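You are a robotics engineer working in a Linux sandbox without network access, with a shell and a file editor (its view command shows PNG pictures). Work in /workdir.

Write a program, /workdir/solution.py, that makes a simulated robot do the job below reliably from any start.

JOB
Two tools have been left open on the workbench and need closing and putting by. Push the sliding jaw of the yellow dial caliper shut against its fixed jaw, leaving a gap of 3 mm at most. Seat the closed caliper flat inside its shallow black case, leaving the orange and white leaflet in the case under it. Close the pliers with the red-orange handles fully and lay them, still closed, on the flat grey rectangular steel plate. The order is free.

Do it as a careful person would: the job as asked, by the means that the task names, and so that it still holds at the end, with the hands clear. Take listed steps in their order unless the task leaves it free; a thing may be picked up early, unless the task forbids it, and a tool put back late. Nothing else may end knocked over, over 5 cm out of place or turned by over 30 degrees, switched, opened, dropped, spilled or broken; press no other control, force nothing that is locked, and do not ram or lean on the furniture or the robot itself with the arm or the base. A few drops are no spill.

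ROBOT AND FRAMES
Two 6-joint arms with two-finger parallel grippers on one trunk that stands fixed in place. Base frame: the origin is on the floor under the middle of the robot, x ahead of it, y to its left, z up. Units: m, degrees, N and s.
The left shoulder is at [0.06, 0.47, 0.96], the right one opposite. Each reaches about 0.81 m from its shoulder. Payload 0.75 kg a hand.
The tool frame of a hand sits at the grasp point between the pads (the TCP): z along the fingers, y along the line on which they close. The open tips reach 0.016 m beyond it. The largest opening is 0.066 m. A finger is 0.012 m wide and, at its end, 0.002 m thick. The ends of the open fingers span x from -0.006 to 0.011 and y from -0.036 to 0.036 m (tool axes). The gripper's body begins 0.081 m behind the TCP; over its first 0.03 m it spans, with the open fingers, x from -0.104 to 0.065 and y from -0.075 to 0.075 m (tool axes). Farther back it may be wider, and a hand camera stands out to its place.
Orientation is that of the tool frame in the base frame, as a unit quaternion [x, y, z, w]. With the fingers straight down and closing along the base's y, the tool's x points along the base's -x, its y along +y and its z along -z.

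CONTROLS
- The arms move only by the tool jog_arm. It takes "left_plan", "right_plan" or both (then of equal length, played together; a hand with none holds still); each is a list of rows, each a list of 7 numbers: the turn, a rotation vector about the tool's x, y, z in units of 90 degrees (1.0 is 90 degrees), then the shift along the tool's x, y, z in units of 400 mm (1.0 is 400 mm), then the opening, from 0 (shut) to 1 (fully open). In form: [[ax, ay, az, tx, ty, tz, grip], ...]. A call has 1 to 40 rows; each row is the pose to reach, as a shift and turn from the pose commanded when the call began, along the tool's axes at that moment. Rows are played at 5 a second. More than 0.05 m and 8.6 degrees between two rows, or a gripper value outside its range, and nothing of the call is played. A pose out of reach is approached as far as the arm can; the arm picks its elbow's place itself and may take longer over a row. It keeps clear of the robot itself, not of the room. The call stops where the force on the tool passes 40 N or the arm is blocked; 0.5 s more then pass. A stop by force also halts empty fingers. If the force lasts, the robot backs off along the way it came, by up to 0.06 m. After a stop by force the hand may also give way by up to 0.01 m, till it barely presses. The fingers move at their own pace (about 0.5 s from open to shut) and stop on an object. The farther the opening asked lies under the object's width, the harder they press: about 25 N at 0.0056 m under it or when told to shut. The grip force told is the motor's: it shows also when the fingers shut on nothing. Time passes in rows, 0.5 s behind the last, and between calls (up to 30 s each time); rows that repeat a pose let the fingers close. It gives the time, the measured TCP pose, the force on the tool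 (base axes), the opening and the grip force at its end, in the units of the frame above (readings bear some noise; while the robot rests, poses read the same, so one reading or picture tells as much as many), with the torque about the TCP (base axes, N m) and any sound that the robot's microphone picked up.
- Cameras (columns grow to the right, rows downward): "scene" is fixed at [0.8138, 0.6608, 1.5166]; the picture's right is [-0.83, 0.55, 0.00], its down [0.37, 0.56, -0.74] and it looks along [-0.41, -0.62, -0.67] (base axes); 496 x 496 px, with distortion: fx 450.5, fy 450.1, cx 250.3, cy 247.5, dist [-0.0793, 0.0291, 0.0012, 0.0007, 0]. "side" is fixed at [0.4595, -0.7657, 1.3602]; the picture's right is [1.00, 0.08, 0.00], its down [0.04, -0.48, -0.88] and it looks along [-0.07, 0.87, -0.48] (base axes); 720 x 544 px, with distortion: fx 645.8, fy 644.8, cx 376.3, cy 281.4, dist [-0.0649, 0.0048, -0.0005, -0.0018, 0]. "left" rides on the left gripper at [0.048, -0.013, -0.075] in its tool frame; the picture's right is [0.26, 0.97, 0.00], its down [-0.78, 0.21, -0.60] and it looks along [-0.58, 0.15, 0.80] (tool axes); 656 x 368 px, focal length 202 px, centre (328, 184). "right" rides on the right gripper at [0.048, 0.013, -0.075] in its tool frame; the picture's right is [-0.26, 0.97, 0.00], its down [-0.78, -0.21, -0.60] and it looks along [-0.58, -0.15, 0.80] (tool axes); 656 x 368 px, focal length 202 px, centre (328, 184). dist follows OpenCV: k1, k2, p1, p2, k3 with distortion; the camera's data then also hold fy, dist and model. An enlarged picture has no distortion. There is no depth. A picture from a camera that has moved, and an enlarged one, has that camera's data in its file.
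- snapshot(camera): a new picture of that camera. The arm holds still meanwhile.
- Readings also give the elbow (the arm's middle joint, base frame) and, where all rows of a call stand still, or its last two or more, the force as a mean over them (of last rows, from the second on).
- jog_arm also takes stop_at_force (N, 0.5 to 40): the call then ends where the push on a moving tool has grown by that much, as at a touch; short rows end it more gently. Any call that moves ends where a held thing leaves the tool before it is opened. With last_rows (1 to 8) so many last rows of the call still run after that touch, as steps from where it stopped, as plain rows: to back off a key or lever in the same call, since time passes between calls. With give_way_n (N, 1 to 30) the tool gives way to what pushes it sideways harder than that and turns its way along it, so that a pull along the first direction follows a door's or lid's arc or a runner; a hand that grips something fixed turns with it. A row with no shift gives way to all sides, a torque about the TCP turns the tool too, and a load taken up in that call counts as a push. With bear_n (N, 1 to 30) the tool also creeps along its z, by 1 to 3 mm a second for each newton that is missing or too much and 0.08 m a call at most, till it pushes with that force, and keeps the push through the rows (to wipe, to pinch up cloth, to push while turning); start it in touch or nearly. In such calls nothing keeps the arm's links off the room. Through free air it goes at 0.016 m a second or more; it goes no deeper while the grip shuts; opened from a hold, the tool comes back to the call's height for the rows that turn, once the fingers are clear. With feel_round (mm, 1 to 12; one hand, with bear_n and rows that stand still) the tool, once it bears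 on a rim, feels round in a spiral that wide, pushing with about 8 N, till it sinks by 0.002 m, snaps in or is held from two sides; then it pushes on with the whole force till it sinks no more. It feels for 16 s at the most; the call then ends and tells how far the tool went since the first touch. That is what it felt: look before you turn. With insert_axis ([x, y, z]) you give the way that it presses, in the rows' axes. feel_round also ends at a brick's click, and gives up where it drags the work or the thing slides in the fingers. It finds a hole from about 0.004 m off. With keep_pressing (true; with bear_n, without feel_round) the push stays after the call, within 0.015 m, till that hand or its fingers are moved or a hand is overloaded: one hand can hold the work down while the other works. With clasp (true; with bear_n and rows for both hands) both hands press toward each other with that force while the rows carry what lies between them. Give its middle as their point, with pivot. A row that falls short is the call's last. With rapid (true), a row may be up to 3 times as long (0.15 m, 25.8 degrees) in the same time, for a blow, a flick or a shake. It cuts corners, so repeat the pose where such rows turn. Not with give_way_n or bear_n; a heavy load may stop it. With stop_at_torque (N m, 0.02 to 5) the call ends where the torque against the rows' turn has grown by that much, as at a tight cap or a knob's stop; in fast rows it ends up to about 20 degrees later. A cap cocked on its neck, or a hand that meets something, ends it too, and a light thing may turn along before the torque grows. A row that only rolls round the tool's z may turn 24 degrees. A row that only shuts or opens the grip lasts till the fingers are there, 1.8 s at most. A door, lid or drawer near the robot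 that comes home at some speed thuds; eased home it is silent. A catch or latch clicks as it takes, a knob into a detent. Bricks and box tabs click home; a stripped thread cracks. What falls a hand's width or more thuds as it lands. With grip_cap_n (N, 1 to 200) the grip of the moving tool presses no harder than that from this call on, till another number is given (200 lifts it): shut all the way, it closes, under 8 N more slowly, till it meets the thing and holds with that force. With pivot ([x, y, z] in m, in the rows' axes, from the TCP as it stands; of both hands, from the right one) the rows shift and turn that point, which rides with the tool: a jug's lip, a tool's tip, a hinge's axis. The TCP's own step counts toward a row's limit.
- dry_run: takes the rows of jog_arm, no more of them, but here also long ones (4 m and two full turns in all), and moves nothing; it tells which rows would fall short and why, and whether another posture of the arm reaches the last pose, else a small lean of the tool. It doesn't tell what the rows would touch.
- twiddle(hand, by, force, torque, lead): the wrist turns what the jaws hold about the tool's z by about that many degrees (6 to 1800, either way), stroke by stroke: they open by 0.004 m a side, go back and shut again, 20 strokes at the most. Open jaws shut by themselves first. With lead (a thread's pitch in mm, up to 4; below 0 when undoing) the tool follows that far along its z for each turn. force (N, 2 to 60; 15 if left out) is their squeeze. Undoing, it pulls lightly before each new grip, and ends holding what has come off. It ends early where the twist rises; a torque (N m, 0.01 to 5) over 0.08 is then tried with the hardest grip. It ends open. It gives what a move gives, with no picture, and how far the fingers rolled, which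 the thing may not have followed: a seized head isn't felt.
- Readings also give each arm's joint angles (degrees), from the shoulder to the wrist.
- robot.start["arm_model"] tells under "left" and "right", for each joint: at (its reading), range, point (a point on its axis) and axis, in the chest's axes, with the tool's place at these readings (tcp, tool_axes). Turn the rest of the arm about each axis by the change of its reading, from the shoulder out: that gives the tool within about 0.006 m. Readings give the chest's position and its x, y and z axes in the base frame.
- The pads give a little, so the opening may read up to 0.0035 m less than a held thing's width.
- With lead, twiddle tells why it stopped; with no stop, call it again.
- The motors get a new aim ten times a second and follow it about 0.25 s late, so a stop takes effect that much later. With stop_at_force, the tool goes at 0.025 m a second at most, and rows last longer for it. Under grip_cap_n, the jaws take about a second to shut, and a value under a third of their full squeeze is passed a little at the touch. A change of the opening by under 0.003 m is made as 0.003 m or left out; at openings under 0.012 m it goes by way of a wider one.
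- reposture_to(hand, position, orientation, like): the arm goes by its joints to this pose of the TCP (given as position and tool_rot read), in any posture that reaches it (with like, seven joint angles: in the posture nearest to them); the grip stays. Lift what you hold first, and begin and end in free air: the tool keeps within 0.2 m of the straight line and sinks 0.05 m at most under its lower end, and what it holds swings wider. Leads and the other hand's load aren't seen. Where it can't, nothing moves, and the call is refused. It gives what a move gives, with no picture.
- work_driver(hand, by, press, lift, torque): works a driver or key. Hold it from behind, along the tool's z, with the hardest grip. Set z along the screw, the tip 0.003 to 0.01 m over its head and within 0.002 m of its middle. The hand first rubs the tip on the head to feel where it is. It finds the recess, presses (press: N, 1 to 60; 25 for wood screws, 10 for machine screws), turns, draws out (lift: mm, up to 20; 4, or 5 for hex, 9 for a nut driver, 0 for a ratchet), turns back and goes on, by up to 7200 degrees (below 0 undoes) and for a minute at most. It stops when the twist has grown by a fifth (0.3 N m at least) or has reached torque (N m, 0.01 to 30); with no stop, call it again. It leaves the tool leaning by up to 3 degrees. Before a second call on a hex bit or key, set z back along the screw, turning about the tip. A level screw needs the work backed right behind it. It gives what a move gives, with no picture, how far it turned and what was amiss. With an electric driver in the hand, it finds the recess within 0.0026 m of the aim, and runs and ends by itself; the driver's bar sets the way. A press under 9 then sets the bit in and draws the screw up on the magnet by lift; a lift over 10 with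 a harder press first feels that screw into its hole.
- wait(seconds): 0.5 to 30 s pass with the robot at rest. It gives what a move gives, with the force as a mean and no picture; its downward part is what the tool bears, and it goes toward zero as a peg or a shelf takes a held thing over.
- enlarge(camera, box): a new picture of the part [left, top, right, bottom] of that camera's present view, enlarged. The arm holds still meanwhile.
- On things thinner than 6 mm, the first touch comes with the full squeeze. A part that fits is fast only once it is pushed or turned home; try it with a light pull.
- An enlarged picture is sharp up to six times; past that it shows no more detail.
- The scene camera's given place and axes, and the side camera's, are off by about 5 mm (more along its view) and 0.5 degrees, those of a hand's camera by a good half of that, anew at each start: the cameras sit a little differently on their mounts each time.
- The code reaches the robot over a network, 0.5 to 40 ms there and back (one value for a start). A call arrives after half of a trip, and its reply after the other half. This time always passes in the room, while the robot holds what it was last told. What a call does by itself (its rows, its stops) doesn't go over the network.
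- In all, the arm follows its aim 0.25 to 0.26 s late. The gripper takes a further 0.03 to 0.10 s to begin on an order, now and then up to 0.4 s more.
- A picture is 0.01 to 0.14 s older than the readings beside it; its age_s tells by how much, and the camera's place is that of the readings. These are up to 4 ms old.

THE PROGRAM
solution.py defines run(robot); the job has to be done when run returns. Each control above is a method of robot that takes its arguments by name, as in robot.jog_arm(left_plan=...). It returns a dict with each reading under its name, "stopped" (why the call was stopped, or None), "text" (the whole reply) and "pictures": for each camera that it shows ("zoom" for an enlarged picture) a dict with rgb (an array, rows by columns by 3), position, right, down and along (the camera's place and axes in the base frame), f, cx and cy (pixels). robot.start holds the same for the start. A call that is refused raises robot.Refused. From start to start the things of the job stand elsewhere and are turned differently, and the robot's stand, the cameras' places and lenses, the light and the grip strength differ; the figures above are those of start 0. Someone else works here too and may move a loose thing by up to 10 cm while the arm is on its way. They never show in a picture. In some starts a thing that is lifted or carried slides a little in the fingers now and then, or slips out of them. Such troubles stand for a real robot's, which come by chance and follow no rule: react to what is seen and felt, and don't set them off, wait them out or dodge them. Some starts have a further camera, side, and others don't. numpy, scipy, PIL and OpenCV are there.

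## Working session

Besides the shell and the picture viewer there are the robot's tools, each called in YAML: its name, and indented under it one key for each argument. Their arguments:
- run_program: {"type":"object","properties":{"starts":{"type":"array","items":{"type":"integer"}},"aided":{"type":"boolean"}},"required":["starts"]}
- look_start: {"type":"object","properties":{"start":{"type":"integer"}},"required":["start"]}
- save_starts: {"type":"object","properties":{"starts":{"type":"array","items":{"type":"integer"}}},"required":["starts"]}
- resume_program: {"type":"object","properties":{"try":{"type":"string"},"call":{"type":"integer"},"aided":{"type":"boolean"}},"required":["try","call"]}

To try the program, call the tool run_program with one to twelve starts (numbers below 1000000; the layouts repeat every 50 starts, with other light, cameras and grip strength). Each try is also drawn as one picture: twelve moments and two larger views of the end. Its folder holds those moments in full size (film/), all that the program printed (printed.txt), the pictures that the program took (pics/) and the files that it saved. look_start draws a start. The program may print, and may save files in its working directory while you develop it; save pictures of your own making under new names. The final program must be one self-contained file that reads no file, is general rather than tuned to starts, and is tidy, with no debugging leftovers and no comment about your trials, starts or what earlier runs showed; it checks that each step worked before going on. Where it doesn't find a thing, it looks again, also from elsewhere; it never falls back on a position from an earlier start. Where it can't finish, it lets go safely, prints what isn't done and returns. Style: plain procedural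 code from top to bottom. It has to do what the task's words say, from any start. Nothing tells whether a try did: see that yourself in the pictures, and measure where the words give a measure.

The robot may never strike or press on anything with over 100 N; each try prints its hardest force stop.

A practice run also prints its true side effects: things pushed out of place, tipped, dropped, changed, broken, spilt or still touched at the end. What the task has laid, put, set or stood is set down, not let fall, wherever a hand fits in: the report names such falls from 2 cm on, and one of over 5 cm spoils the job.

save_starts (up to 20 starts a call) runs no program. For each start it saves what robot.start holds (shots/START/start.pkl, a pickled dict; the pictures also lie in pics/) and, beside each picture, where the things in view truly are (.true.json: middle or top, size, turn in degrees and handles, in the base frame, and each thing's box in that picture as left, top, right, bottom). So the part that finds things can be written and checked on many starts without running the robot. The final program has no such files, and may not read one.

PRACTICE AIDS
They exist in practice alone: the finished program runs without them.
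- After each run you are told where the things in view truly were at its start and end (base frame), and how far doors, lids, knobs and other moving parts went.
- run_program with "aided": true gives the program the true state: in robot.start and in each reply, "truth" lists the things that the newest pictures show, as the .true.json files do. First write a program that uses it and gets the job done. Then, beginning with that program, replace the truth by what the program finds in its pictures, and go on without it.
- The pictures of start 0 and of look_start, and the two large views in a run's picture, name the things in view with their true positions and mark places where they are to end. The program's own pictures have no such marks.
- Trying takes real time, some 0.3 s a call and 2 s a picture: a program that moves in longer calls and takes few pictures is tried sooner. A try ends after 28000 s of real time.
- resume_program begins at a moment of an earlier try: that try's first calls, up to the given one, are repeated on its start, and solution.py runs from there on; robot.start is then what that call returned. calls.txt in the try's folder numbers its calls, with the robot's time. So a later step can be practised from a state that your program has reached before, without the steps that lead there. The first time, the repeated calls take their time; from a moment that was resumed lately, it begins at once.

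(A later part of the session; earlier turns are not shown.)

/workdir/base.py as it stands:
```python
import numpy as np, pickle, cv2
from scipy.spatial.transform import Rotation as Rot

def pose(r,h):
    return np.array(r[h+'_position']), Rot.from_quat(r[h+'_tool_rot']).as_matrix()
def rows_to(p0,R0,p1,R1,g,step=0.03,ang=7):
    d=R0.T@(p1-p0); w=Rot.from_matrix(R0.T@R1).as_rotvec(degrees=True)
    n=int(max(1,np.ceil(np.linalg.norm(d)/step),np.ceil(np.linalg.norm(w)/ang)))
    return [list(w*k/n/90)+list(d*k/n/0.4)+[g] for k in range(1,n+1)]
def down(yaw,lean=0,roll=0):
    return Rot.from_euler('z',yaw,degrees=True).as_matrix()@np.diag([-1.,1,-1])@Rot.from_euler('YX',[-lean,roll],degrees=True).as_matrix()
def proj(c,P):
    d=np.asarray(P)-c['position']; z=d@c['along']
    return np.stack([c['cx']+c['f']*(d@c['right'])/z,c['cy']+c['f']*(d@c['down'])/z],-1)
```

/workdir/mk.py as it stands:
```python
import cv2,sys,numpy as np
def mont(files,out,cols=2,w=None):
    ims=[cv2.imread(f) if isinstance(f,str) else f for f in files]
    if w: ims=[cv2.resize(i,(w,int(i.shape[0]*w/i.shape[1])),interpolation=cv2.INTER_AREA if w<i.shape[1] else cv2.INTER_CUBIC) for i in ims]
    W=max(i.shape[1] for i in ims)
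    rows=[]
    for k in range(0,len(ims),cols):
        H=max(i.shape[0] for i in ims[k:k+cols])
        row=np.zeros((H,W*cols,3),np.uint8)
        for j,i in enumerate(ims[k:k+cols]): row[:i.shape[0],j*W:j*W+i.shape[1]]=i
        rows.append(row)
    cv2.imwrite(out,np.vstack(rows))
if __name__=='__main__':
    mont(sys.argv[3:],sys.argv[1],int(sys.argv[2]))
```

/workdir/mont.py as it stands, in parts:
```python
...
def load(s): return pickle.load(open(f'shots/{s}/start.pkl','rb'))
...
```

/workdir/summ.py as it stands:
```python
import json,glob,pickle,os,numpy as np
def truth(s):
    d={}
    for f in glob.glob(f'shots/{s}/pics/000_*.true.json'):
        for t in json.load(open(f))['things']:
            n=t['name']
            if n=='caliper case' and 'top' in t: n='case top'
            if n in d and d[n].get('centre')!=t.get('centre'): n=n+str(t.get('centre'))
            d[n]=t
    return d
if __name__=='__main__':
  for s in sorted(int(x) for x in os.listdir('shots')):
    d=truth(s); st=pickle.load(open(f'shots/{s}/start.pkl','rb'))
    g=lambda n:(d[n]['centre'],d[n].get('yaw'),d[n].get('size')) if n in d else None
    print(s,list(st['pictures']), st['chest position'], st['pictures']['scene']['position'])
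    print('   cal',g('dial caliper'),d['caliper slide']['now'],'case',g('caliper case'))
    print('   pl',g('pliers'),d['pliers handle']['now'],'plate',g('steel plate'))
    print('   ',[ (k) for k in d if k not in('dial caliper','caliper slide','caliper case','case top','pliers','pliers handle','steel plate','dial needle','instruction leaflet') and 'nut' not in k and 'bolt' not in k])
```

```bash
cd /workdir; python3 - <<'E'
import pickle,numpy as np,cv2
from base import *
L=pickle.load(open('runs/004_start10/log.pkl','rb'))
np.set_printoptions(precision=4,suppress=True)
for h in ('left','right'):
    M=[]
    for k,hh,r,s in L:
        if k=='snap' and hh==h:
            c=s['pictures'][h]; p,R=pose(r,h); M.append(np.r_[R.T@(c['position']-p),R.T@c['right'],R.T@c['along']])
    print(h,np.mean(M,0),np.std(M,0))
    M=[]
    for s in range(40):
        r=pickle.load(open(f'shots/{s}/start.pkl','rb')); c=r['pictures'][h]; p,R=pose(r,h); M.append(np.r_[R.T@(c['position']-p),R.T@c['right'],R.T@c['down'],R.T@c['along']])
    print(h,np.mean(M,0),np.std(M,0))
out=[]
for run in ('004_start2','004_start10'):
  L=pickle.load(open(f'runs/{run}/log.pkl','rb')); row=[]
  for h in ('left','right'):
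    im=np.min([s['pictures'][h]['rgb'] for k,hh,r,s in L if k=='snap' and hh==h],0)*0+np.median([s['pictures'][h]['rgb'] for k,hh,r,s in L if k=='snap' and hh==h],0)
    im=(255*(im/255)**0.5).astype(np.uint8)[100:240,210:450,::-1]
    im=cv2.resize(im,None,fx=3.5,fy=3.5,interpolation=cv2.INTER_CUBIC)
    r,s=[(r,s) for k,hh,r,s in L if k=='snap' and hh==h][0]; c=s['pictures'][h]; p,R=pose(r,h)
    for x in (-.006,0,.006,.011):
        for y in (-.033,.033):
            u=(proj(c,p+R@[x,y,.016])-[210,100])*3.5
            cv2.circle(im,tuple(u.astype(int)),2,(0,0,255),-1)
    row.append(im)
  out.append(np.hstack(row))
cv2.imwrite('v/a.png',np.vstack(out))
E
```

```text
left [ 0.0476 -0.0127 -0.0745  0.2569  0.9664 -0.0001 -0.5769  0.1533  0.8023] [0.0002 0.0004 0.0002 0.0008 0.0002 0.001  0.0008 0.0009 0.0006]
left [ 0.0484 -0.013  -0.0748  0.2564  0.9666 -0.0001 -0.7757  0.2057 -0.5967
 -0.5767  0.1531  0.8025] [0.0009 0.0007 0.0002 0.001  0.0003 0.0011 0.0008 0.001  0.001  0.001
 0.0011 0.0007]
right [ 0.0498  0.0132 -0.0732 -0.2556  0.9668  0.0004 -0.5766 -0.1528  0.8026] [0.0002 0.0003 0.0001 0.0007 0.0002 0.0007 0.0007 0.0009 0.0005]
right [ 0.0483  0.0128 -0.0743 -0.256   0.9667  0.0003 -0.7756 -0.2052 -0.597
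 -0.577  -0.153   0.8022] [0.0003 0.0002 0.0003 0.0011 0.0003 0.001  0.0007 0.0012 0.0009 0.001
 0.0009 0.0007]
```

View /workdir/v/a.png

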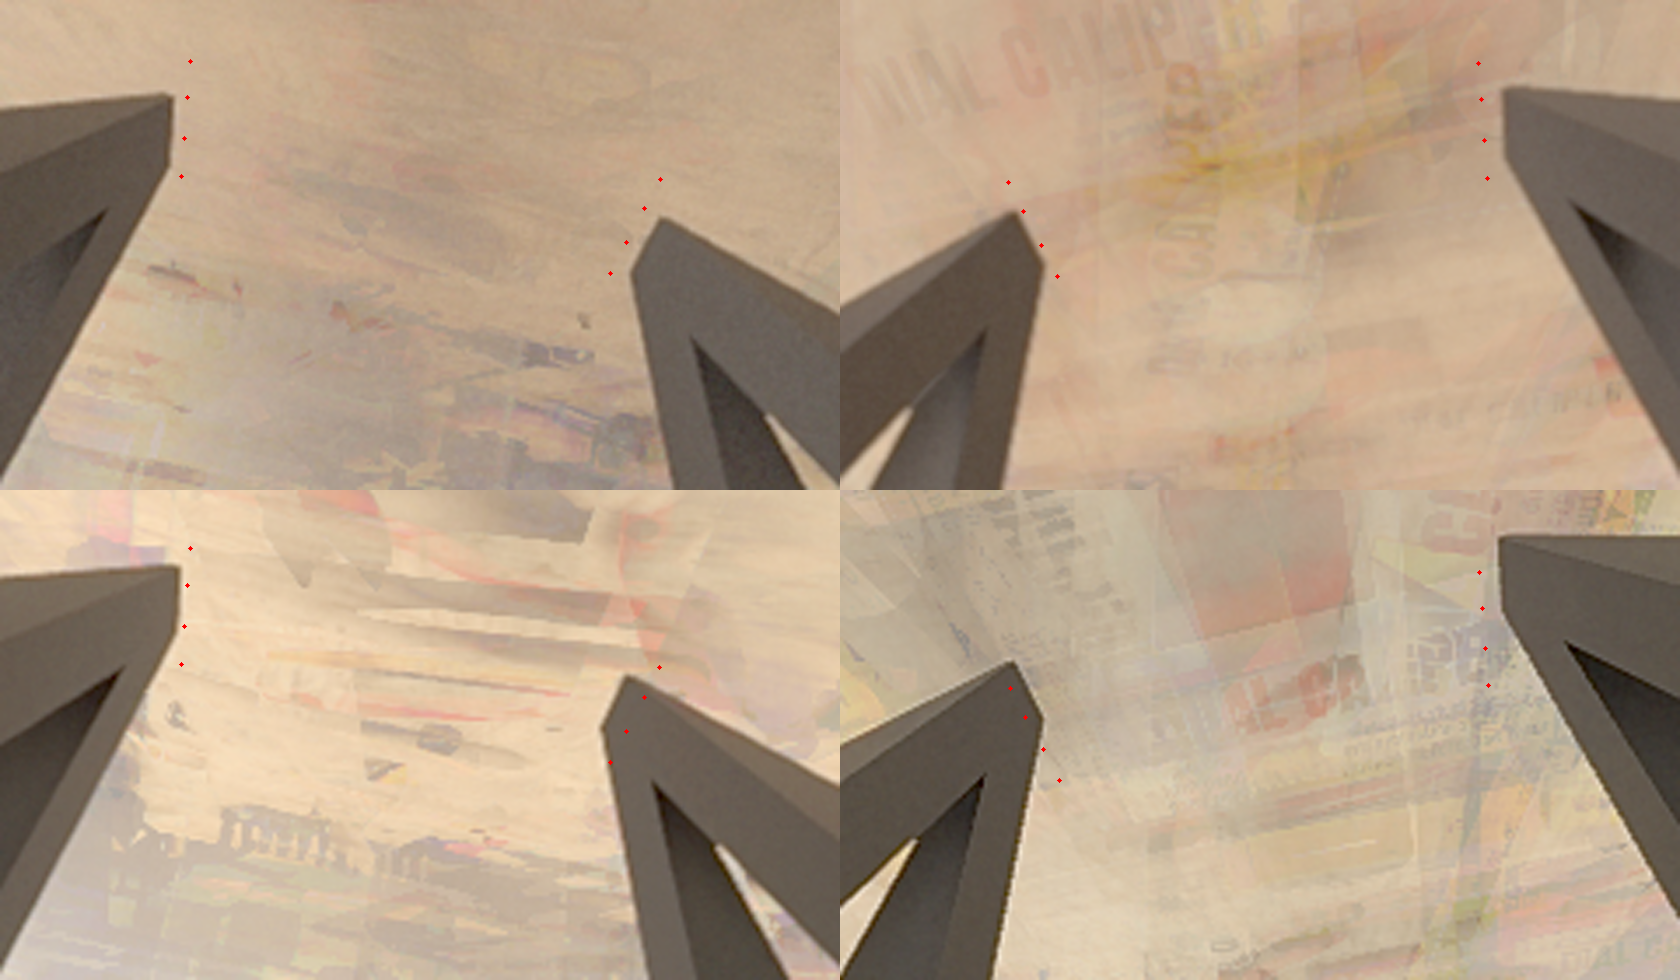

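```bash
cd /workdir; mkdir -p src; cat > src/a_geom.py <<'E'
"""Shut a dial caliper and seat it in its case; shut a pair of pliers and lay them on a steel plate.

The scene camera maps the grain of the bench top. Each hand picture is matched against that map, which
tells where the hand truly is and calibrates the arms and the scene camera as the work goes on.
Things are found by fitting the outlines of simple solid models to the pictures.
Lengths are in metres, angles in degrees, poses are 4 x 4 matrices in the base frame.
"""
import cv2
import numpy as np
from scipy.optimize import least_squares
from scipy.spatial.transform import Rotation

MM = 0.001
BENCH = 0.86                                    # height of the bench top
AREA = (0.18, 0.88, -0.50, 0.56)                # the part of the bench that is looked at: x from, to, y from, to
SIDE = {"left": 1, "right": -1}
UPPER_ARM, FOREARM, WRIST_TO_TCP = 0.3059, 0.300, 0.200
TIP = 0.016                                     # the fingertips lie this far beyond the TCP
FULL_OPENING = 0.066


# ---------------------------------------------------------------- geometry

def rotation(vector):
    return Rotation.from_rotvec(vector, degrees=True).as_matrix()


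def rotation_vector(matrix):
    return Rotation.from_matrix(matrix[:3, :3]).as_rotvec(degrees=True)


def frame(position=(0, 0, 0), turn=(0, 0, 0)):
    pose = np.eye(4)
    pose[:3, :3] = rotation(turn)
    pose[:3, 3] = position
    return pose


def displaced(pose, shift=(0, 0, 0), turn=(0, 0, 0)):
    """The pose shifted along, and turned in place about, the base axes."""
    result = pose.copy()
    result[:3, :3] = rotation(turn) @ pose[:3, :3]
    result[:3, 3] += shift
    return result


def raised(pose, height):
    return displaced(pose, (0, 0, height))


def transform(pose, points):
    return np.asarray(points, float) @ pose[:3, :3].T + pose[:3, 3]


def heading(vector):
    return np.degrees(np.arctan2(vector[1], vector[0]))


def wrapped(angle, period=360):
    return (angle + period / 2) % period - period / 2


def flat_pose(x, y, yaw, z=BENCH):
    return frame((x, y, z), (0, 0, yaw))


def tool_pose(tips, yaw, lean=0.0):
    """The fingers point down at `tips`, with the hand camera behind them as seen along `yaw`.

    A positive lean points the fingers ahead and lowers the camera's side of the hand."""
    return frame(tips, (0, 0, yaw)) @ frame(turn=(0, 180 - lean, 0)) @ frame((0, 0, -TIP))


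def tips_of(tool):
    return transform(tool, (0, 0, TIP))


# ---------------------------------------------------------------- cameras

def given_pose(picture):
    pose = np.eye(4)
    pose[:3, :3] = Rotation.from_matrix(np.stack([picture[k] for k in ("right", "down", "along")], 1)).as_matrix()
    pose[:3, 3] = picture["position"]
    return pose


def make_view(picture, pose, hidden=()):
    """A picture with its camera's pose and the solids that hide part of it."""
    lens = np.array([[picture["f"], 0, picture["cx"] - 0.5], [0, picture["f"], picture["cy"] - 0.5], [0, 0, 1]])
    return {"rgb": np.ascontiguousarray(picture["rgb"]), "lens": lens, "pose": pose, "hidden": hidden, "maps": {}}


def project(view, points):
    """Pixels and depths of points."""
    local = (np.asarray(points, float) - view["pose"][:3, 3]) @ view["pose"][:3, :3]
    depth = local[..., 2]
    return (local @ view["lens"].T)[..., :2] / np.maximum(depth, 1e-4)[..., None], depth


def plane_to_picture(lens, pose, z=BENCH):
    """Homography from (x, y) on a level plane to pixels."""
    return lens @ pose[:3, :3].T @ np.column_stack([(1, 0, 0), (0, 1, 0), np.array([0, 0, z]) - pose[:3, 3]])


def apply_homography(matrix, points):
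    mapped = np.asarray(points, float) @ matrix[:, :2].T + matrix[:, 2]
    return mapped[..., :2] / mapped[..., 2:]


def grid_to_plane(area, cell):
    return np.array([[cell, 0, area[0]], [0, cell, area[2]], [0, 0, 1]])


def unwarp(image, homography, size):
    """The image resampled on a grid, and each cell's distance from the image's border (0 outside)."""
    height, width = image.shape[:2]
    columns, rows = np.meshgrid(np.arange(size[0]), np.arange(size[1]))
    mapped = (np.stack([columns, rows], -1) @ homography[:, :2].T + homography[:, 2]).astype(np.float32)
    u, v = np.moveaxis(mapped[..., :2] / np.maximum(mapped[..., 2:], 1e-4), -1, 0)
    inside = np.minimum(np.minimum(u, width - 1 - u), np.minimum(v, height - 1 - v))
    return cv2.remap(image, u, v, cv2.INTER_LINEAR), np.maximum(inside, 0) * (mapped[..., 2] > 0)


def top_view(views, area, cell, z=BENCH):
    """The views blended into one picture from above (columns along x, rows along y), and where it is known."""
    size = (int((area[1] - area[0]) / cell), int((area[3] - area[2]) / cell))
    total, weight = np.zeros((size[1], size[0], 3), np.float32), np.zeros((size[1], size[0]), np.float32)
    for view in views:
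        homography = plane_to_picture(view["lens"], view["pose"], z) @ grid_to_plane(area, cell)
        image, inside = unwarp(view["rgb"], homography, size)
        total += image * inside[..., None] ** 2
        weight += inside ** 2
    return total / np.maximum(weight, 1e-6)[..., None], weight > 0


def colour_map(rgb, colour):
    """How strongly each pixel shows one of the models' colours."""
    red, green, blue = np.moveaxis(rgb.astype(np.float32), -1, 0)
    total = red + green + blue + 30
    if colour == "yellow":
        return (green - blue - 0.5 * np.maximum(red - 1.45 * green, 0)) / total * 5
    if colour == "red":
        return (red - green) / total * 2.5
    if colour == "grey":
        return (blue - red) / total * 8
    if colour == "white":
        return np.log(total) * 0.6
    return -np.log(total) * 0.6


E
cat > src/b_models.py <<'E'
# ---------------------------------------------------------------- solid models
# A model is a list of (colour, corners of a convex solid), lowest first, in the thing's own frame,
# whose origin lies on the surface that it rests on. The figures in this section are in millimetres.

def prism(outline, low, high):
    return np.array([(x, y, z) for z in (low, high) for x, y in outline], float) * MM


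def block(x0, x1, y0, y1, low, high):
    return prism([(x0, y0), (x1, y0), (x1, y1), (x0, y1)], low, high)


def circle(x, y, radius, corners=24):
    angles = np.linspace(0, 2 * np.pi, corners, endpoint=False)
    return np.column_stack([x + radius * np.cos(angles), y + radius * np.sin(angles)])


def caliper_model(gap):
    """x runs along the beam from the fixed jaw to the tail; the jaws point to -y."""
    face = -96.5 + gap / MM
    model = [("yellow", block(x, x + 50.75, 9.5, 25.5, 1.5, 5.5)) for x in np.arange(4) * 50.75 - 96.5]
    return model + [
        ("yellow", block(106.5, 112.5, 9.5, 25.5, 0, 7)),
        ("yellow", prism([(-112.5, 32.5), (-96.5, 32.5), (-96.5, -32.5), (-100, -32.5), (-112.5, -1.5)], 0, 7)),
        ("yellow", prism([(face, 6.5), (face + 14, 6.5), (face + 3.5, -32.5), (face, -32.5)], 0, 7)),
        ("plain", block(face, face + 58, 6.5, 28.5, 0.5, 7.5)),
        ("plain", prism(circle(face + 51, 30.5, 6, 8), 1, 7)),
        ("plain", prism(circle(face + 27, 14.5, 19.5), 7.5, 12.3)),
        ("white", prism(circle(face + 27, 14.5, 17.5), 12.3, 12.4))]


def pliers_model(gap):
    """The origin lies under the pivot, x points to the nose, and `gap` is the angle between the halves."""
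    spine = [(-30, 5.5, 5.5), (-55, 13, 6), (-95, 16, 5.5), (-114, 14, 5)]      # x, y, half width of a handle
    model = []
    for side in (1, -1):
        half = frame(turn=(0, 0, -side * gap / 2)) @ np.diag([1, side, 1, 1])
        rings = [np.array([(x, y + width * c, 6.5 + 6.5 * s) for c, s in circle(0, 0, 1, 12)]) * MM
                 for x, y, width in spine]
        model.insert(0, ("plain", transform(half, prism([(-30, 8), (-30, 2), (8, -11), (37, -3), (37, 0)], 2, 11))))
        model += [("red", transform(half, np.vstack(pair))) for pair in zip(rings, rings[1:])]
        model.append(("red", transform(half, prism([(-28, 5), (-28, 15), (-40, 11)], 2, 11))))
    return model


def case_model(_):
    corner = circle(0, 0, 8, 16)[:5] + (113.5, 36)
    end = np.vstack([corner, corner * (1, -1), [(81, 44), (81, -44)]])
    model = [("black", block(x, x + 54, -44, 44, 0, 11)) for x in (-81, -27, 27)]
    return model + [("black", prism(end * (side, 1), 0, 11)) for side in (1, -1)]


def plate_model(_):
    return [("grey", block(x, x + 80, y, y + 55, 0, 6)) for x in (-80, 0) for y in (-55, 0)]


def finger_model(opening):
    """The ends of the two fingers in the tool frame."""
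    inner = opening / MM / 2 + 1
    finger = np.vstack([block(-4, 6.5, inner, inner + 1.5, 16, 16), block(-12, 14, inner, inner + 14, -20, -20)])
    return [("black", finger * (1, side, 1)) for side in (1, -1)]


MODELS = {"caliper": caliper_model, "pliers": pliers_model, "case": case_model, "plate": plate_model}


# ---------------------------------------------------------------- fitting outlines

COLOURS = ("yellow", "white", "red", "black", "grey", "plain", "hidden")


def placed(model, pose):
    return [(colour, transform(pose, corners)) for colour, corners in model]


def all_corners(model):
    return np.vstack([corners for _, corners in model])


def outline_samples(view, model):
    """Points on the visible outlines: their two corners, the share between these, the normal and the colour."""
    height, width = view["rgb"].shape[:2]
    labels = np.full((height, width), 255, np.uint8)
    samples, offset = [], 0
    for colour, corners in model + [("hidden", solid) for solid in view["hidden"]]:
        pixels, depth = project(view, corners)
        offset += len(corners)
        if depth.min() < 0.012:
            continue
        hull = cv2.convexHull(pixels.astype(np.float32), returnPoints=False).ravel()
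        cv2.fillConvexPoly(labels, np.round(pixels[hull] * 16).astype(np.int32), COLOURS.index(colour), shift=4)
        if colour in ("plain", "hidden"):
            continue
        for first, second in zip(hull, np.roll(hull, -1)):
            edge = pixels[second] - pixels[first]
            length = np.hypot(*edge)
            if length > 1:
                count = int(min(np.ceil(length / 4), 80))
                share = (np.arange(count) + 0.5) / count
                samples.append(np.column_stack([
                    share, np.tile([first + offset - len(corners), second + offset - len(corners),
                                    edge[1] / length, -edge[0] / length, COLOURS.index(colour)], (count, 1))]))
    table = np.vstack(samples) if samples else np.zeros((0, 6))
    found = {"share": table[:, :1], "ends": table[:, 1:3].astype(int), "normal": table[:, 3:5],
             "colour": table[:, 5].astype(int)}
    pixels = sample_pixels(view, found, all_corners(model))
    keep = np.all((pixels > 3) & (pixels < (width - 4, height - 4)), axis=1)
    for step in (-2, 2):
        u, v = np.clip(np.round(pixels + step * found["normal"]), 0, (width - 1, height - 1)).astype(int).T
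        same = labels[v, u] == found["colour"]
        keep &= same if step < 0 else ~same & (labels[v, u] != COLOURS.index("hidden"))
    return {key: value[keep] for key, value in found.items()}


def sample_pixels(view, samples, corners):
    ends = corners[samples["ends"]]
    return project(view, ends[:, 0] + samples["share"] * (ends[:, 1] - ends[:, 0]))[0]


def nearest_edges(view, samples, pixels, reach):
    """How far along its normal each sample's colour ends, and how clear that edge is (0 to 1)."""
    steps = np.arange(-np.ceil(reach) - 2, np.ceil(reach) + 2.1, 0.5)
    line = (pixels[:, None] + steps[None, :, None] * samples["normal"][:, None]).astype(np.float32)
    profile = np.zeros(line.shape[:2], np.float32)
    for index in np.unique(samples["colour"]):
        colour, chosen = COLOURS[index], samples["colour"] == index
        if colour not in view["maps"]:
            view["maps"][colour] = colour_map(cv2.GaussianBlur(view["rgb"].astype(np.float32), (0, 0), 0.7), colour)
        profile[chosen] = cv2.remap(view["maps"][colour], line[chosen, :, 0], line[chosen, :, 1], cv2.INTER_LINEAR,
                                    borderMode=cv2.BORDER_REPLICATE)
    fall, steps = profile[:, :-4] - profile[:, 4:], steps[2:-2]
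    before, middle, after = fall[:, :-2], fall[:, 1:-1], fall[:, 2:]
    merit = np.sqrt(np.clip(middle, 0, None)) * ((middle >= before) & (middle > after))
    best = np.argmax(merit * np.exp(-0.5 * (steps[1:-1] / reach) ** 2), axis=1)
    before, middle, after, merit = (a[np.arange(len(best)), best] for a in (before, middle, after, merit))
    between = np.clip(0.5 * (before - after) / np.minimum(before - 2 * middle + after, -1e-6), -0.5, 0.5)
    return steps[1:-1][best] + 0.5 * between, np.clip(middle / 0.06 - 1, 0, 1) * (merit > 0)


def fit_outlines(views, build, spread, search):
    """Fit the values of `build` (0 at first, expected within `spread`) to the views.

    Returns the values, the share of the visible outline that lies on edges, and that outline's length."""
    spread = np.array(spread, float)
    values = np.zeros(len(spread))
    share = length = 0.0
    reaches = [search] + [r for r in (12 * MM, 8 * MM, 5 * MM, 3 * MM, 2 * MM) if r < search] + [1.2 * MM] * 3
    for reach in reaches:
        model = build(values * spread)
        corners = all_corners(model)
        nudged = [all_corners(build((values + 0.01 * unit) * spread)) for unit in np.eye(len(spread))]
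        slopes, misses, weights, scales, sizes = [], [], [], [], []
        for view in views:
            samples = outline_samples(view, model)
            if len(samples["share"]) == 0:
                continue
            pixels = sample_pixels(view, samples, corners)
            pixel_size = project(view, corners[samples["ends"][:, 0]])[1] / view["lens"][0, 0]
            reach_pixels = np.clip(reach / np.median(pixel_size), 2.0, 40)
            miss, weight = nearest_edges(view, samples, pixels, reach_pixels)
            slopes.append(np.column_stack([((sample_pixels(view, samples, other) - pixels) * samples["normal"]).sum(1)
                                           for other in nudged]) / 0.01)
            misses.append(miss)
            weights.append(weight)
            scales.append(np.full(len(miss), reach_pixels / 3))
            sizes.append(pixel_size)
        if not slopes:
            return values * spread, 0.0, 0.0
        slope, miss, weight, scale, size = map(np.concatenate, (slopes, misses, weights, scales, sizes))
        step = np.zeros(len(spread))
        for widen in (3, 2, 1.5, 1, 1, 1):
            trust = 0.3 * weight / (1 + ((miss - slope @ step) / (scale * widen)) ** 2) ** 2 / scale ** 2
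            step = np.linalg.solve(slope.T * trust @ slope + np.eye(len(spread)), slope.T @ (trust * miss) - values)
        values += step
        share = np.mean(weight * (np.abs(miss - slope @ step) < np.maximum(1.2, 1.2 * MM / size)))
        length = 4 * size.sum()
    return values * spread, share, length


def fit_thing(views, name, guess, search=6 * MM, loose=False):
    """Fit a thing that lies level or, if `loose`, may be at any height and slant."""
    gap_spread = {"caliper": 0.03, "pliers": 15}.get(name, 1e-6)
    free = [5 * MM, 6, 6] if loose else [1e-6] * 3

    def pose_of(values):
        return displaced(guess["pose"], values[[0, 1, 4]], values[[5, 6, 2]])

    values, share, length = fit_outlines(
        views, lambda v: placed(MODELS[name](guess["gap"] + v[3]), pose_of(v)),
        [0.02, 0.02, 10, gap_spread] + free, search)
    return {"pose": pose_of(values), "gap": guess["gap"] + values[3], "share": share, "length": length}


E
cat > src/c_calib.py <<'E'
# ---------------------------------------------------------------- where the hands truly are
# The errors are: shift and turn of the scene camera (6), then for each arm the offsets of its joints (6)
# and the shift and turn of its hand (6). The play of a hand (6) is what is left over in its last picture.

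ERROR_SPREAD = np.array([8 * MM] * 3 + [0.6] * 3 + ([0.7, 0.7, 0.8, 2, 2, 3] + [2.5 * MM] * 3 + [0.7] * 3) * 2)
PLAY_SPREAD = np.array([0.7 * MM] * 3 + [0.15] * 3)
MAP_CELL = 0.7 * MM
PATCH = 18                                      # half the width of a matched patch of grain, in cells


def read_pose(reading, hand):
    pose = frame(reading[hand + "_position"])
    pose[:3, :3] = Rotation.from_quat(reading[hand + "_tool_rot"]).as_matrix()
    return pose


def joint_motions(job, hand):
    """Shift of the TCP and turn of the tool per degree of each joint, as the arm stands."""
    model, angles = job["arm_model"][hand], job["reading"][hand + "_joint angles"]
    chain, tcp, motions = frame(job["reading"]["chest position"]), job["reading"][hand + "_position"], []
    for joint in (0, 1, 3, 4, 5, 6):
        axis, point = np.array(model["axis"][joint]), np.array(model["point"][joint])
        along = chain[:3, :3] @ axis
        motions.append(np.r_[np.radians(np.cross(along, tcp - transform(chain, point))), along])
        chain = chain @ frame(point, axis * (angles[joint] - model["at"][joint])) @ frame(-point)
    return np.array(motions)


def corrected_tool(pose, motions, hand, errors, play):
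    own = errors[6:18] if hand == "left" else errors[18:30]
    change = own[:6] @ motions + play
    return displaced(pose @ frame(own[6:9], own[9:]), change[:3], change[3:])


def true_tool(job, hand):
    return corrected_tool(read_pose(job["reading"], hand), joint_motions(job, hand), hand, job["errors"],
                          job["play"][hand])


def true_scene_pose(job, errors):
    return displaced(job["scene_pose"], errors[:3], errors[3:6])


def finger_shadows(opening):
    """Solids in the tool frame that cover the fingers generously."""
    inner = opening / MM / 2 - 0.5
    finger = np.vstack([block(-6, 8.5, inner, inner + 5, 17, 17), block(-15, 17, inner, inner + 19, -20, -20)])
    root = np.vstack([block(-15, 17, inner, inner + 19, -20, -20), block(-25, 24, inner, inner + 45, -42, -42)])
    knuckle = block(-40, 14, inner, inner + 60, -40, -72)
    return [solid * (1, side, 1) for solid in (finger, root, knuckle) for side in (1, -1)]


def hand_view(job, hand, picture):
    tool = true_tool(job, hand)
    hidden = [transform(tool, solid) for solid in finger_shadows(job["reading"][hand + "_opening"])]
    return make_view(picture, tool @ job["mount"][hand], hidden)


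def calibrate_mount(job, hand, picture):
    """Set the hand camera's place from where it sees the open fingertips."""
    view = make_view(picture, job["mount"][hand])
    fingers = finger_model(job["reading"][hand + "_opening"])
    shift, share, _ = fit_outlines([view], lambda v: placed(fingers, frame(v)), [5 * MM] * 3, 12 * MM)
    if share > 0.45:
        job["mount"][hand] = displaced(job["mount"][hand], -shift)
    return share > 0.45


def grain(image):
    grey = np.log(image.astype(np.float32).mean(-1) + 5)
    return np.clip(cv2.GaussianBlur(grey, (0, 0), 1) - cv2.GaussianBlur(grey, (0, 0), 5), -0.05, 0.05)


def looks_like_wood(image):
    red, green, blue = np.moveaxis(cv2.GaussianBlur(image.astype(np.float32), (0, 0), 1.5) + 3, -1, 0)
    return (red > 55) & (blue > 0.33 * red) & (blue < 0.92 * red) & (green > 0.6 * red)


def map_to_bench(job, errors):
    """Homography from the cells of the grain map to true places on the bench."""
    given, true = (plane_to_picture(np.eye(3), pose) for pose in (job["scene_pose"], true_scene_pose(job, errors)))
    return np.linalg.solve(true, given) @ grid_to_plane(AREA, MAP_CELL)


def match_grain(job, view, search):
    """Cells of the grain map and the pixels of the view that show the same spots."""
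    homography = plane_to_picture(view["lens"], view["pose"]) @ map_to_bench(job, job["errors"])
    height, width = job["grain"].shape
    image, inside = unwarp(view["rgb"], homography, (width, height))
    usable = cv2.erode((looks_like_wood(image) & (inside > 1)).astype(np.uint8), np.ones((2 * PATCH + 5,) * 2))
    seen, border = grain(image), PATCH + search
    cells = np.array([(u, v) for u in range(border, width - border, 12) for v in range(border, height - border, 12)
                      if usable[v, u]]).reshape(-1, 2)
    distance = np.linalg.norm(apply_homography(map_to_bench(job, job["errors"]), cells) - view["pose"][:2, 3], axis=1)
    cells = cells[distance < 2 * (view["pose"][2, 3] - BENCH)]
    pairs = []
    for u, v in cells[::len(cells) // 200 + 1]:
        scores = cv2.matchTemplate(job["grain"][v - border:v + border + 1, u - border:u + border + 1],
                                   seen[v - PATCH:v + PATCH + 1, u - PATCH:u + PATCH + 1], cv2.TM_CCOEFF_NORMED)
        _, best, _, (i, j) = cv2.minMaxLoc(scores)
        if best > 0.4 and 0 < min(i, j) and max(i, j) < 2 * search:
            fine = [0.5 * (a - b) / min(a - 2 * best + b, -1e-6)
                    for a, b in (scores[j, [i - 1, i + 1]], scores[[j - 1, j + 1], i])]
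            pairs.append((u, v, u + i - search + fine[0], v + j - search + fine[1]))
    pairs = np.array(pairs, float).reshape(-1, 4)
    if len(pairs) >= 15:
        _, agree = cv2.findHomography(pairs[:, :2].copy(), pairs[:, 2:].copy(), cv2.RANSAC, 1 + search / 25)
        if agree is not None and agree.sum() >= max(15, 0.35 * len(pairs)):
            pairs = pairs[agree.ravel() > 0]
            return pairs[:, 2:], apply_homography(homography, pairs[:, :2])
    return None


def locate_hand(job, hand, picture):
    """Improve the errors and the hand's play by a picture of its camera. Tells whether the grain matched."""
    pose, motions = read_pose(job["reading"], hand), joint_motions(job, hand)
    before, information = job["errors"], job["information"]
    root, values = np.linalg.cholesky(information).T, np.zeros(36)
    job["play"][hand] = np.zeros(6)
    matched = False
    for search in (20 if job["fixes"][hand] > 2 else 55, 4):
        view = hand_view(job, hand, picture)
        match = match_grain(job, view, search)
        if match is None:
            break
        cells, pixels = match

        def misses(v):
            errors = before + v[:30] * ERROR_SPREAD
            camera = corrected_tool(pose, motions, hand, errors, v[30:] * PLAY_SPREAD) @ job["mount"][hand]
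            expected = apply_homography(plane_to_picture(view["lens"], camera) @ map_to_bench(job, errors), cells)
            miss = (expected - pixels).ravel()
            miss = miss / (1 + (miss / 1.5) ** 2) ** 0.25 * min(2.0, 10 / np.sqrt(len(cells)))
            return np.r_[root @ v[:30], v[30:], miss]

        result = least_squares(misses, values, method="lm", max_nfev=1200)
        values, matched = result.x, True
        job["errors"], job["play"][hand] = before + values[:30] * ERROR_SPREAD, values[30:] * PLAY_SPREAD
        job["information"] = np.linalg.inv(np.linalg.inv(result.jac.T @ result.jac)[:30, :30])
    job["fixes"][hand] += matched
    return matched


E
cat > off.py <<'E'
import glob,pickle,time,json,sys
exec(''.join(open(f).read() for f in sorted(glob.glob('/workdir/src/[a-y]_*.py'))))
np.set_printoptions(precision=2,suppress=True,linewidth=170)
def overlay(view,model,scale=2,crop=True):
    s=outline_samples(view,model); px=sample_pixels(view,s,all_corners(model))
    im=cv2.resize(view['rgb'][:,:,::-1],None,fx=scale,fy=scale,interpolation=cv2.INTER_CUBIC); im=(255*(im/255)**0.7).astype(np.uint8)
    for p in (px+0.5)*scale-0.5: cv2.circle(im,(int(p[0]*16),int(p[1]*16)),14,(255,255,0),-1,cv2.LINE_AA,4)
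    if crop and len(px):
        a=np.maximum((px.min(0)-12)*scale,0).astype(int); b=((px.max(0)+12)*scale).astype(int); im=im[a[1]:b[1],a[0]:b[0]]
    return im
def load(s): return pickle.load(open(f'/workdir/shots/{s}/start.pkl','rb'))
E
cat > t_finger.py <<'E'
from off import *
from summ import truth
import off
D=[]
for s in range(40):
    r=load(s)
    for h in ('left','right'):
        c=r['pictures'][h]; m=np.linalg.inv(read_pose(r,h))@given_pose(c); m[:3,3]=[0.048,-0.013*SIDE[h],-0.0746]
        D.append((h,make_view(c,m)))
P=np.array([-4,6.5,1,1.5,-12,14,1,14.])
def fm(P):
    f=np.vstack([block(P[0],P[1],33+P[2],33+P[2]+P[3],16,16),block(P[4],P[5],33+P[6],33+P[6]+P[7],-15,-15)]); return [('black',f*(1,s,1)) for s in (1,-1)]
for it in range(4):
    sh=[];V=[]
    for h,v in D:
        x,share,_=fit_outlines([v],lambda x:placed(fm(P),frame(x)),[.005]*3,.012); sh.append(np.r_[x*1000,share])
    sh=np.array(sh); good=sh[:,3]>np.median(sh[:,3])*0.8; mu=sh[good,:3].mean(0)
    V=[dict(v,pose=displaced(v['pose'],-(x[:3]-mu)/1000)) for (h,v),x,g in zip(D,sh,good) if g]
    d,share,_=fit_outlines(V,lambda x:fm(P+x),[2,2,2,.05,3,3,.3,3],.003); P=P+d
    print(mu,sh[good].std(0),np.percentile(sh[:,3],[0,10,50]),P,share)
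cv2.imwrite('v/a.png',np.vstack([overlay(v,fm(P),2,False)[160:560] for v in V[:2]]))
A=[];B=[]
for s in range(40):
    t=truth(s); c=t['dial caliper']; 
    if 'dial needle' in t: A.append(transform(np.linalg.inv(flat_pose(*c['centre'][:2],c['yaw'])),t['dial needle']['pivot'])*1000)
    c=t['pliers']; B.append(transform(np.linalg.inv(flat_pose(*c['centre'][:2],c['yaw'])),t['pliers handle']['pivot'])*1000)
print(np.mean(A,0),np.mean(B,0))
E
time python3 t_finger.py
```

```text
[ 1.46 -0.02 -1.09] [2.32 1.68 2.12 0.03] [0.46 0.54 0.57] [ -1.34   8.3    0.04   1.51 -11.72  14.37   2.57  13.36] 0.63497794
[ 0.17 -0.06 -0.54] [2.48 1.73 2.76 0.02] [0.56 0.62 0.65] [ -1.26   8.27   0.09   1.51 -11.46  14.33   2.63  13.34] 0.64392483
[ 0.02 -0.06 -0.05] [2.48 1.72 2.73 0.02] [0.55 0.63 0.65] [ -1.29   8.27   0.1    1.52 -11.74  14.27   2.78  13.37] 0.643784
[ 0.01 -0.06 -0.04] [2.49 1.72 2.75 0.02] [0.56 0.63 0.64] [ -1.33   8.27   0.12   1.52 -11.93  14.24   2.88  13.37] 0.6436163
[-10.38  14.7   12.  ] [39.58  5.86  6.  ]
real	0m4.338s
user	0m4.006s
sys	0m0.342s
```

View /workdir/v/a.png

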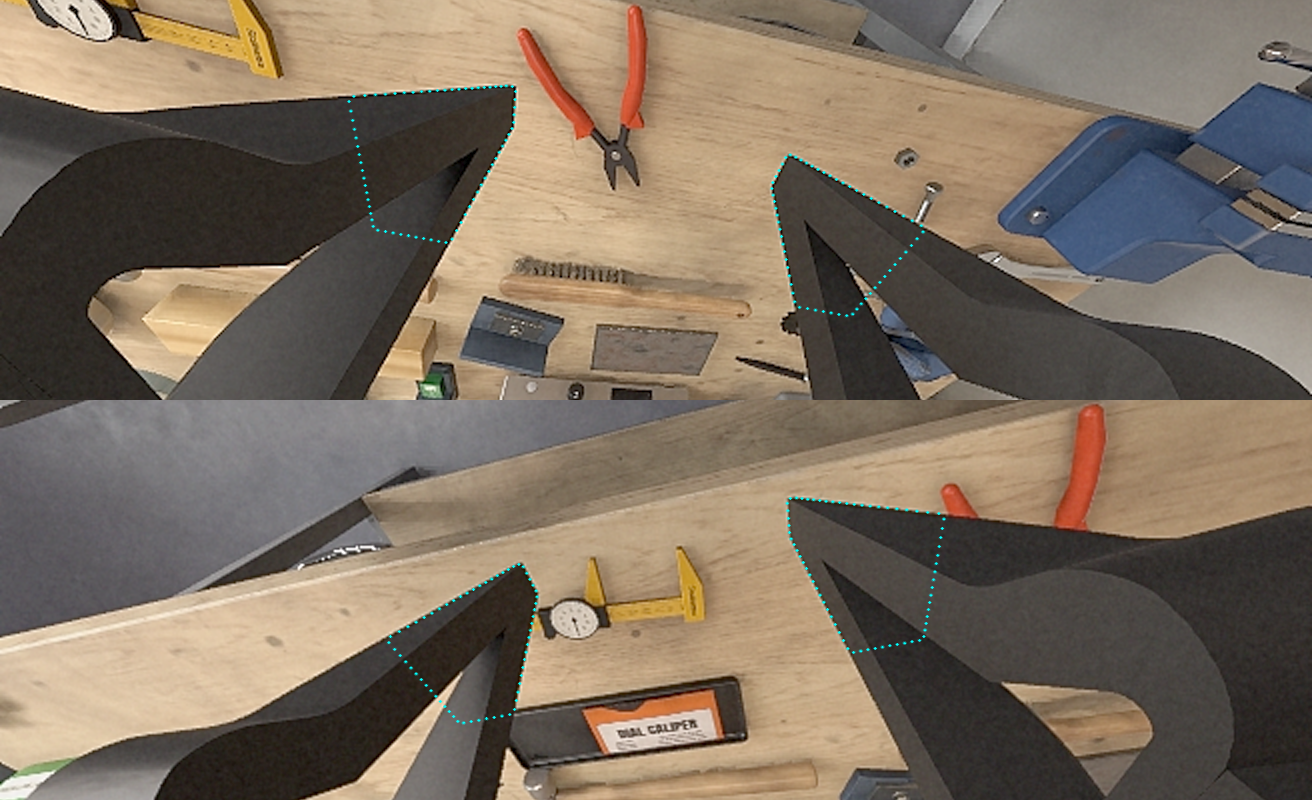

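```bash
cd /workdir; python3 - <<'E'
s=open('src/b_models.py').read()
a=s.index('    inner = opening / MM / 2 + 1'); b=s.index('MODELS =')
s=s[:a]+'''    inner = opening / MM / 2
    waist = block(-11.9, 14.2, inner + 2.9, inner + 16.2, -15, -15)
    end = np.vstack([block(-1.3, 8.3, inner, inner + 1.6, 16, 16), waist])
    root = np.vstack([waist, block(-17, 18, inner + 3, inner + 26, -30, -30)])
    return [(colour, solid * (1, side, 1)) for colour, solid in (("black", end), ("hidden", root)) for side in (1, -1)]


'''+s[b:]
open('src/b_models.py','w').write(s)
s=open('src/a_geom.py').read()
s=s.replace("TIP = 0.016                                     # the fingertips lie this far beyond the TCP","TIPS = np.array([0.0035, 0, 0.016])             # the point between the fingertips, in the tool frame")
s=s.replace("frame((0, 0, -TIP))","frame(-TIPS)").replace("transform(tool, (0, 0, TIP))","transform(tool, TIPS)")
open('src/a_geom.py','w').write(s)
s=open('src/c_calib.py').read()
s=s.replace("block(-6, 8.5, inner, inner + 5, 17, 17), block(-15, 17, inner, inner + 19, -20, -20)","block(-3, 10, inner, inner + 4, 17, 17), block(-15, 17, inner + 2, inner + 21, -20, -20)").replace("[block(-15, 17, inner, inner + 19, -20, -20), block(-25, 24, inner, inner + 45, -42, -42)]","[block(-15, 17, inner + 2, inner + 21, -20, -20), block(-23, 22, inner + 3, inner + 50, -42, -42)]").replace("block(-40, 14, inner, inner + 60, -40, -72)","block(-36, 14, inner + 3, inner + 60, -40, -72)").replace("0.45","0.6")
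open('src/c_calib.py','w').write(s)
E
cat >> off.py <<'E'
def new_job_off(r):
    job={'reading':r,'arm_model':r['arm_model'],'errors':np.zeros(30),'information':np.eye(30),'play':{h:np.zeros(6) for h in SIDE},'fixes':{h:0 for h in SIDE},'scene_pose':given_pose(r['pictures']['scene']),'mount':{h:np.linalg.inv(read_pose(r,h))@given_pose(r['pictures'][h]) for h in SIDE}}
    return job
E
cat > t_cal.py <<'E'
from off import *
OUT={}
for run in ('004_start2','004_start10'):
    L=pickle.load(open(f'runs/{run}/log.pkl','rb')); r=L[0][2]; job=new_job_off(r); T={}
    for t in r['truth']: T.setdefault(t['name'],{}).update(t)
    tiles=[s['pictures']['zoom'] for k,h,_,s in L if k=='zoom']
    job['grain']=grain(top_view([make_view(t,job['scene_pose']) for t in tiles],AREA,MAP_CELL)[0])
    for h in SIDE: print(calibrate_mount(job,h,r['pictures'][h]),job['mount'][h][:3,3]*1000)
    V=[]
    for k,h,r,s in L:
        if k!='snap': continue
        job['reading']=r; job['play'][h]=np.zeros(6); b=true_tool(job,h); t=time.time(); ok=locate_hand(job,h,s['pictures'][h]); a=true_tool(job,h)
        print(h[0],ok,(a-b)[:3,3]*1000,rotation_vector(a@np.linalg.inv(b)),job['play'][h][:3]*1000,round(time.time()-t,1))
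    print(job['errors'][:3]*1000,job['errors'][3:6],np.sqrt(np.diag(np.linalg.inv(job['information'])))[:6]*ERROR_SPREAD[:6]*[1000,1000,1000,1,1,1])
    for k,h,r,s in L:
        if k!='snap': continue
        job['reading']=r; j2=dict(job,play=dict(job['play'])); locate_hand(j2,h,s['pictures'][h]); V.append(hand_view(j2,h,s['pictures'][h]))
    SV=[make_view(t,true_scene_pose(job,job['errors'])) for t in tiles]; G={}
    for n,tn,gap in (('caliper','dial caliper',.06),('case','caliper case',0),('plate','steel plate',0),('pliers','pliers',30)):
        t=T[tn]; P=flat_pose(*t['centre'][:2],t['yaw'])
        if n=='pliers': P=flat_pose(*T['pliers handle']['pivot'][:2],t['yaw']-15)
        for nm,vs in (('scene',SV),('hand',V)):
            f=fit_thing(vs,n,{'pose':P,'gap':gap},.008); print(n,nm,(f['pose']-P)[:2,3]*1000,round(heading(f['pose'][:,0])-heading(P[:,0]),2),round(f['gap'],4),round(f['share'],2),round(f['length'],2))
        G[n]=f
    OUT[run]=(SV,V,G)
pickle.dump(OUT,open('views.pkl','wb'))
E
time python3 t_cal.py
```

```text
True [ 47.76 -12.82 -69.1 ]
True [ 47.52  11.15 -69.73]
r True [-3.11  5.89  1.15] [1.87 1.14 1.49] [ 0.02 -0.    0.01] 0.4
r True [ 0.36 -0.24 -0.17] [-0.01  0.    0.03] [ 0.16 -0.07 -0.07] 0.4
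r True [ 2.24 -3.34 -0.47] [-0.13 -0.06  0.39] [ 0.19 -0.06 -0.19] 0.3
r True [ 0.4   0.26 -0.27] [ 0.11 -0.25  0.03] [-0.01 -0.02 -0.18] 0.3
r True [ 0.51 -0.3  -0.11] [-0.05 -0.1  -0.07] [ 0.1   0.04 -0.06] 0.4
r True [ 0.23 -0.07 -0.38] [-0.02  0.03  0.08] [ 0.1   0.01 -0.2 ] 0.3
r True [-0.47  0.47  0.39] [ 0.08 -0.01  0.03] [-0.09  0.14  0.17] 0.3
r True [-0.19 -0.17  0.39] [ 0.05  0.   -0.01] [-0.06 -0.08  0.31] 0.3
r True [ 0.2  -0.49  0.33] [0.09 0.03 0.02] [ 0.01 -0.32  0.28] 0.3
r True [-0.37  0.59  0.05] [-0.03  0.01  0.06] [-0.1   0.3   0.01] 0.3
r True [-0.07 -0.14 -0.02] [-0.11 -0.05  0.02] [-0.05 -0.01 -0.02] 0.3
r True [0.16 0.22 0.19] [0.08 0.04 0.07] [0.09 0.04 0.14] 0.3
l True [0.74 2.84 0.29] [ 0.89 -0.44  3.78] [-0.02 -0.01  0.  ] 0.4
l True [ 0.08 -0.18 -0.25] [ 0.07  0.03 -0.04] [ 0.07 -0.09 -0.12] 0.4
l True [-0.99 -0.96  0.46] [-0.22 -0.3   0.09] [-0.15 -0.21  0.23] 0.4
l True [-0.62 -0.02  0.39] [-0.25  0.01  0.03] [-0.15  0.07  0.01] 0.3
l True [-1.39  0.23 -0.32] [-0.17  0.26 -0.22] [-0.12  0.12 -0.05] 0.3
l True [-0.09  0.33 -0.23] [-0.03 -0.03 -0.05] [-0.1   0.22 -0.16] 0.3
l True [-0.3   0.07  0.04] [-0.11  0.01  0.06] [-0.23  0.09  0.03] 0.3
l True [-0.32 -0.44 -0.09] [ 0.    0.13 -0.01] [-0.19 -0.29 -0.04] 0.3
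l True [ 0.17  0.26 -0.02] [0.02 0.07 0.13] [ 0.01  0.23 -0.03] 0.3
l True [ 0.19  0.4  -0.03] [0.07 0.   0.14] [-0.08  0.16  0.02] 0.3
l True [ 0.07 -0.15 -0.21] [0.14 0.01 0.25] [ 0.05 -0.13 -0.2 ] 0.3
[-0.88 -0.28  0.67] [-0.25  0.7   0.18] [0.96 1.22 1.14 0.04 0.04 0.06]
caliper scene [0.2  1.79] 0.46 0.0601 0.93 1.81
caliper hand [0.28 1.75] 0.51 0.0605 0.88 5.5
case scene [2.75 1.15] -0.28 0.0 0.82 1.98
case hand [2.07 0.81] -0.48 0.0 0.55 5.17
plate scene [-1.19  4.03] 0.4 0.0 0.51 1.23
plate hand [0.36 0.  ] -1.26 0.0 0.36 4.89
pliers scene [0.49 4.68] 1.21 26.2674 0.62 1.29
pliers hand [1.63 5.78] 1.52 25.9208 0.66 4.5
True [ 49.13 -11.34 -78.83]
True [ 43.56  10.56 -73.11]
r True [-0.32  5.72  1.61] [2.21 0.29 0.07] [ 0.01 -0.02  0.01] 0.4
r True [ 0.26 -0.05 -0.36] [0.1  0.03 0.06] [-0.03  0.   -0.1 ] 0.4
r True [ 1.68 -2.13 -0.02] [ 0.03 -0.09  0.13] [0.1  0.09 0.07] 0.3
r True [-0.48  0.2  -0.04] [ 0.46 -0.05 -0.01] [-0.01 -0.02  0.01] 0.3
r True [-0.22 -0.14 -0.37] [-0.02  0.08 -0.09] [ 0.04  0.09 -0.18] 0.3
r True [-0.24 -0.02  0.46] [-0.03 -0.02 -0.01] [-0.04 -0.09  0.21] 0.3
r True [ 0.62 -0.5  -0.88] [-0.1  -0.02  0.  ] [ 0.04 -0.23 -0.49] 0.3
r True [ 0.28 -0.46 -0.46] [-0.06  0.04 -0.08] [ 0.06 -0.23 -0.3 ] 0.3
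r True [ 0.18 -0.18 -0.34] [-0.04 -0.04 -0.02] [ 0.01 -0.08 -0.25] 0.3
r True [ 0.05  0.03 -0.14] [ 0.04  0.06 -0.05] [ 0.03  0.   -0.1 ] 0.3
r True [-0.17  0.21 -0.05] [0.   0.02 0.01] [-0.14  0.16 -0.04] 0.3
r True [-0.11 -0.07 -0.05] [-0.08  0.04  0.02] [-0.05 -0.03 -0.03] 0.3
l True [0.08 5.63 1.25] [1.54 1.2  2.3 ] [ 0.08 -0.01  0.05] 0.4
l True [ 0.33 -0.   -0.5 ] [ 0.1  -0.1   0.07] [ 0.08  0.1  -0.18] 0.4
l True [-1.57  1.41  0.41] [0.22 0.09 0.01] [-0.13  0.21  0.12] 0.4
l True [-0.79  0.38 -0.88] [0.   0.08 0.08] [-0.04  0.03 -0.15] 0.3
l True [-1.45  1.16 -0.7 ] [ 0.21  0.35 -0.33] [-0.08  0.16  0.02] 0.3
l True [ 0.6   0.42 -0.66] [-0.31 -0.07 -0.29] [ 0.18  0.32 -0.5 ] 0.4
l True [-0.02 -0.08  0.06] [-0.14 -0.02  0.12] [-0.06  0.01  0.05] 0.3
l True [-0.11  0.15  0.07] [-0.16 -0.02 -0.1 ] [-0.01  0.05  0.06] 0.3
l True [-0.25 -0.02 -0.18] [-0.08  0.   -0.01] [-0.1  -0.05 -0.14] 0.3
l True [-0.27 -0.08  0.2 ] [0.   0.01 0.01] [-0.19 -0.08  0.11] 0.3
l True [-0.34 -0.29  0.04] [0.08 0.   0.02] [-0.26 -0.29 -0.02] 0.3
[-1.97  9.53 -1.42] [0.49 0.2  0.54] [1.05 1.24 1.03 0.03 0.03 0.06]
caliper scene [0.49 4.43] 1.03 0.0609 0.87 2.44
caliper hand [0.16 4.55] 1.02 0.0607 0.88 4.59
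case scene [3.39 1.64] 0.31 0.0 0.78 1.97
case hand [0.43 4.18] 0.25 0.0 0.52 5.29
plate scene [-2.05 11.18] 0.67 0.0 0.61 1.01
plate hand [3.65 5.52] 359.3 0.0 0.41 4.76
pliers scene [-0.26  6.05] 0.96 26.2477 0.76 1.67
pliers hand [0.67 8.29] 1.99 25.7264 0.72 4.87
real	0m33.933s
user	0m34.463s
sys	0m2.997s
```

```bash
cd /workdir; cat > t_shape.py <<'E'
from off import *
from mk import mont
OUT=pickle.load(open('views.pkl','rb'))
SV,V,G=OUT['004_start10']
ims=[]
def best(vs,model,k):
    n=[len(outline_samples(v,model)['share']) for v in vs]; return [vs[i] for i in np.argsort(n)[::-1][:k]]
for n in ('case','plate','pliers'):
    m=placed(MODELS[n](G[n]['gap']),G[n]['pose'])
    for v in best(SV,m,1)+best(V,m,1): ims.append(overlay(v,m,2)[:420,:760])
mont(ims,'v/a.png',2)
E
python3 t_shape.py
```

```text
(no output)
```

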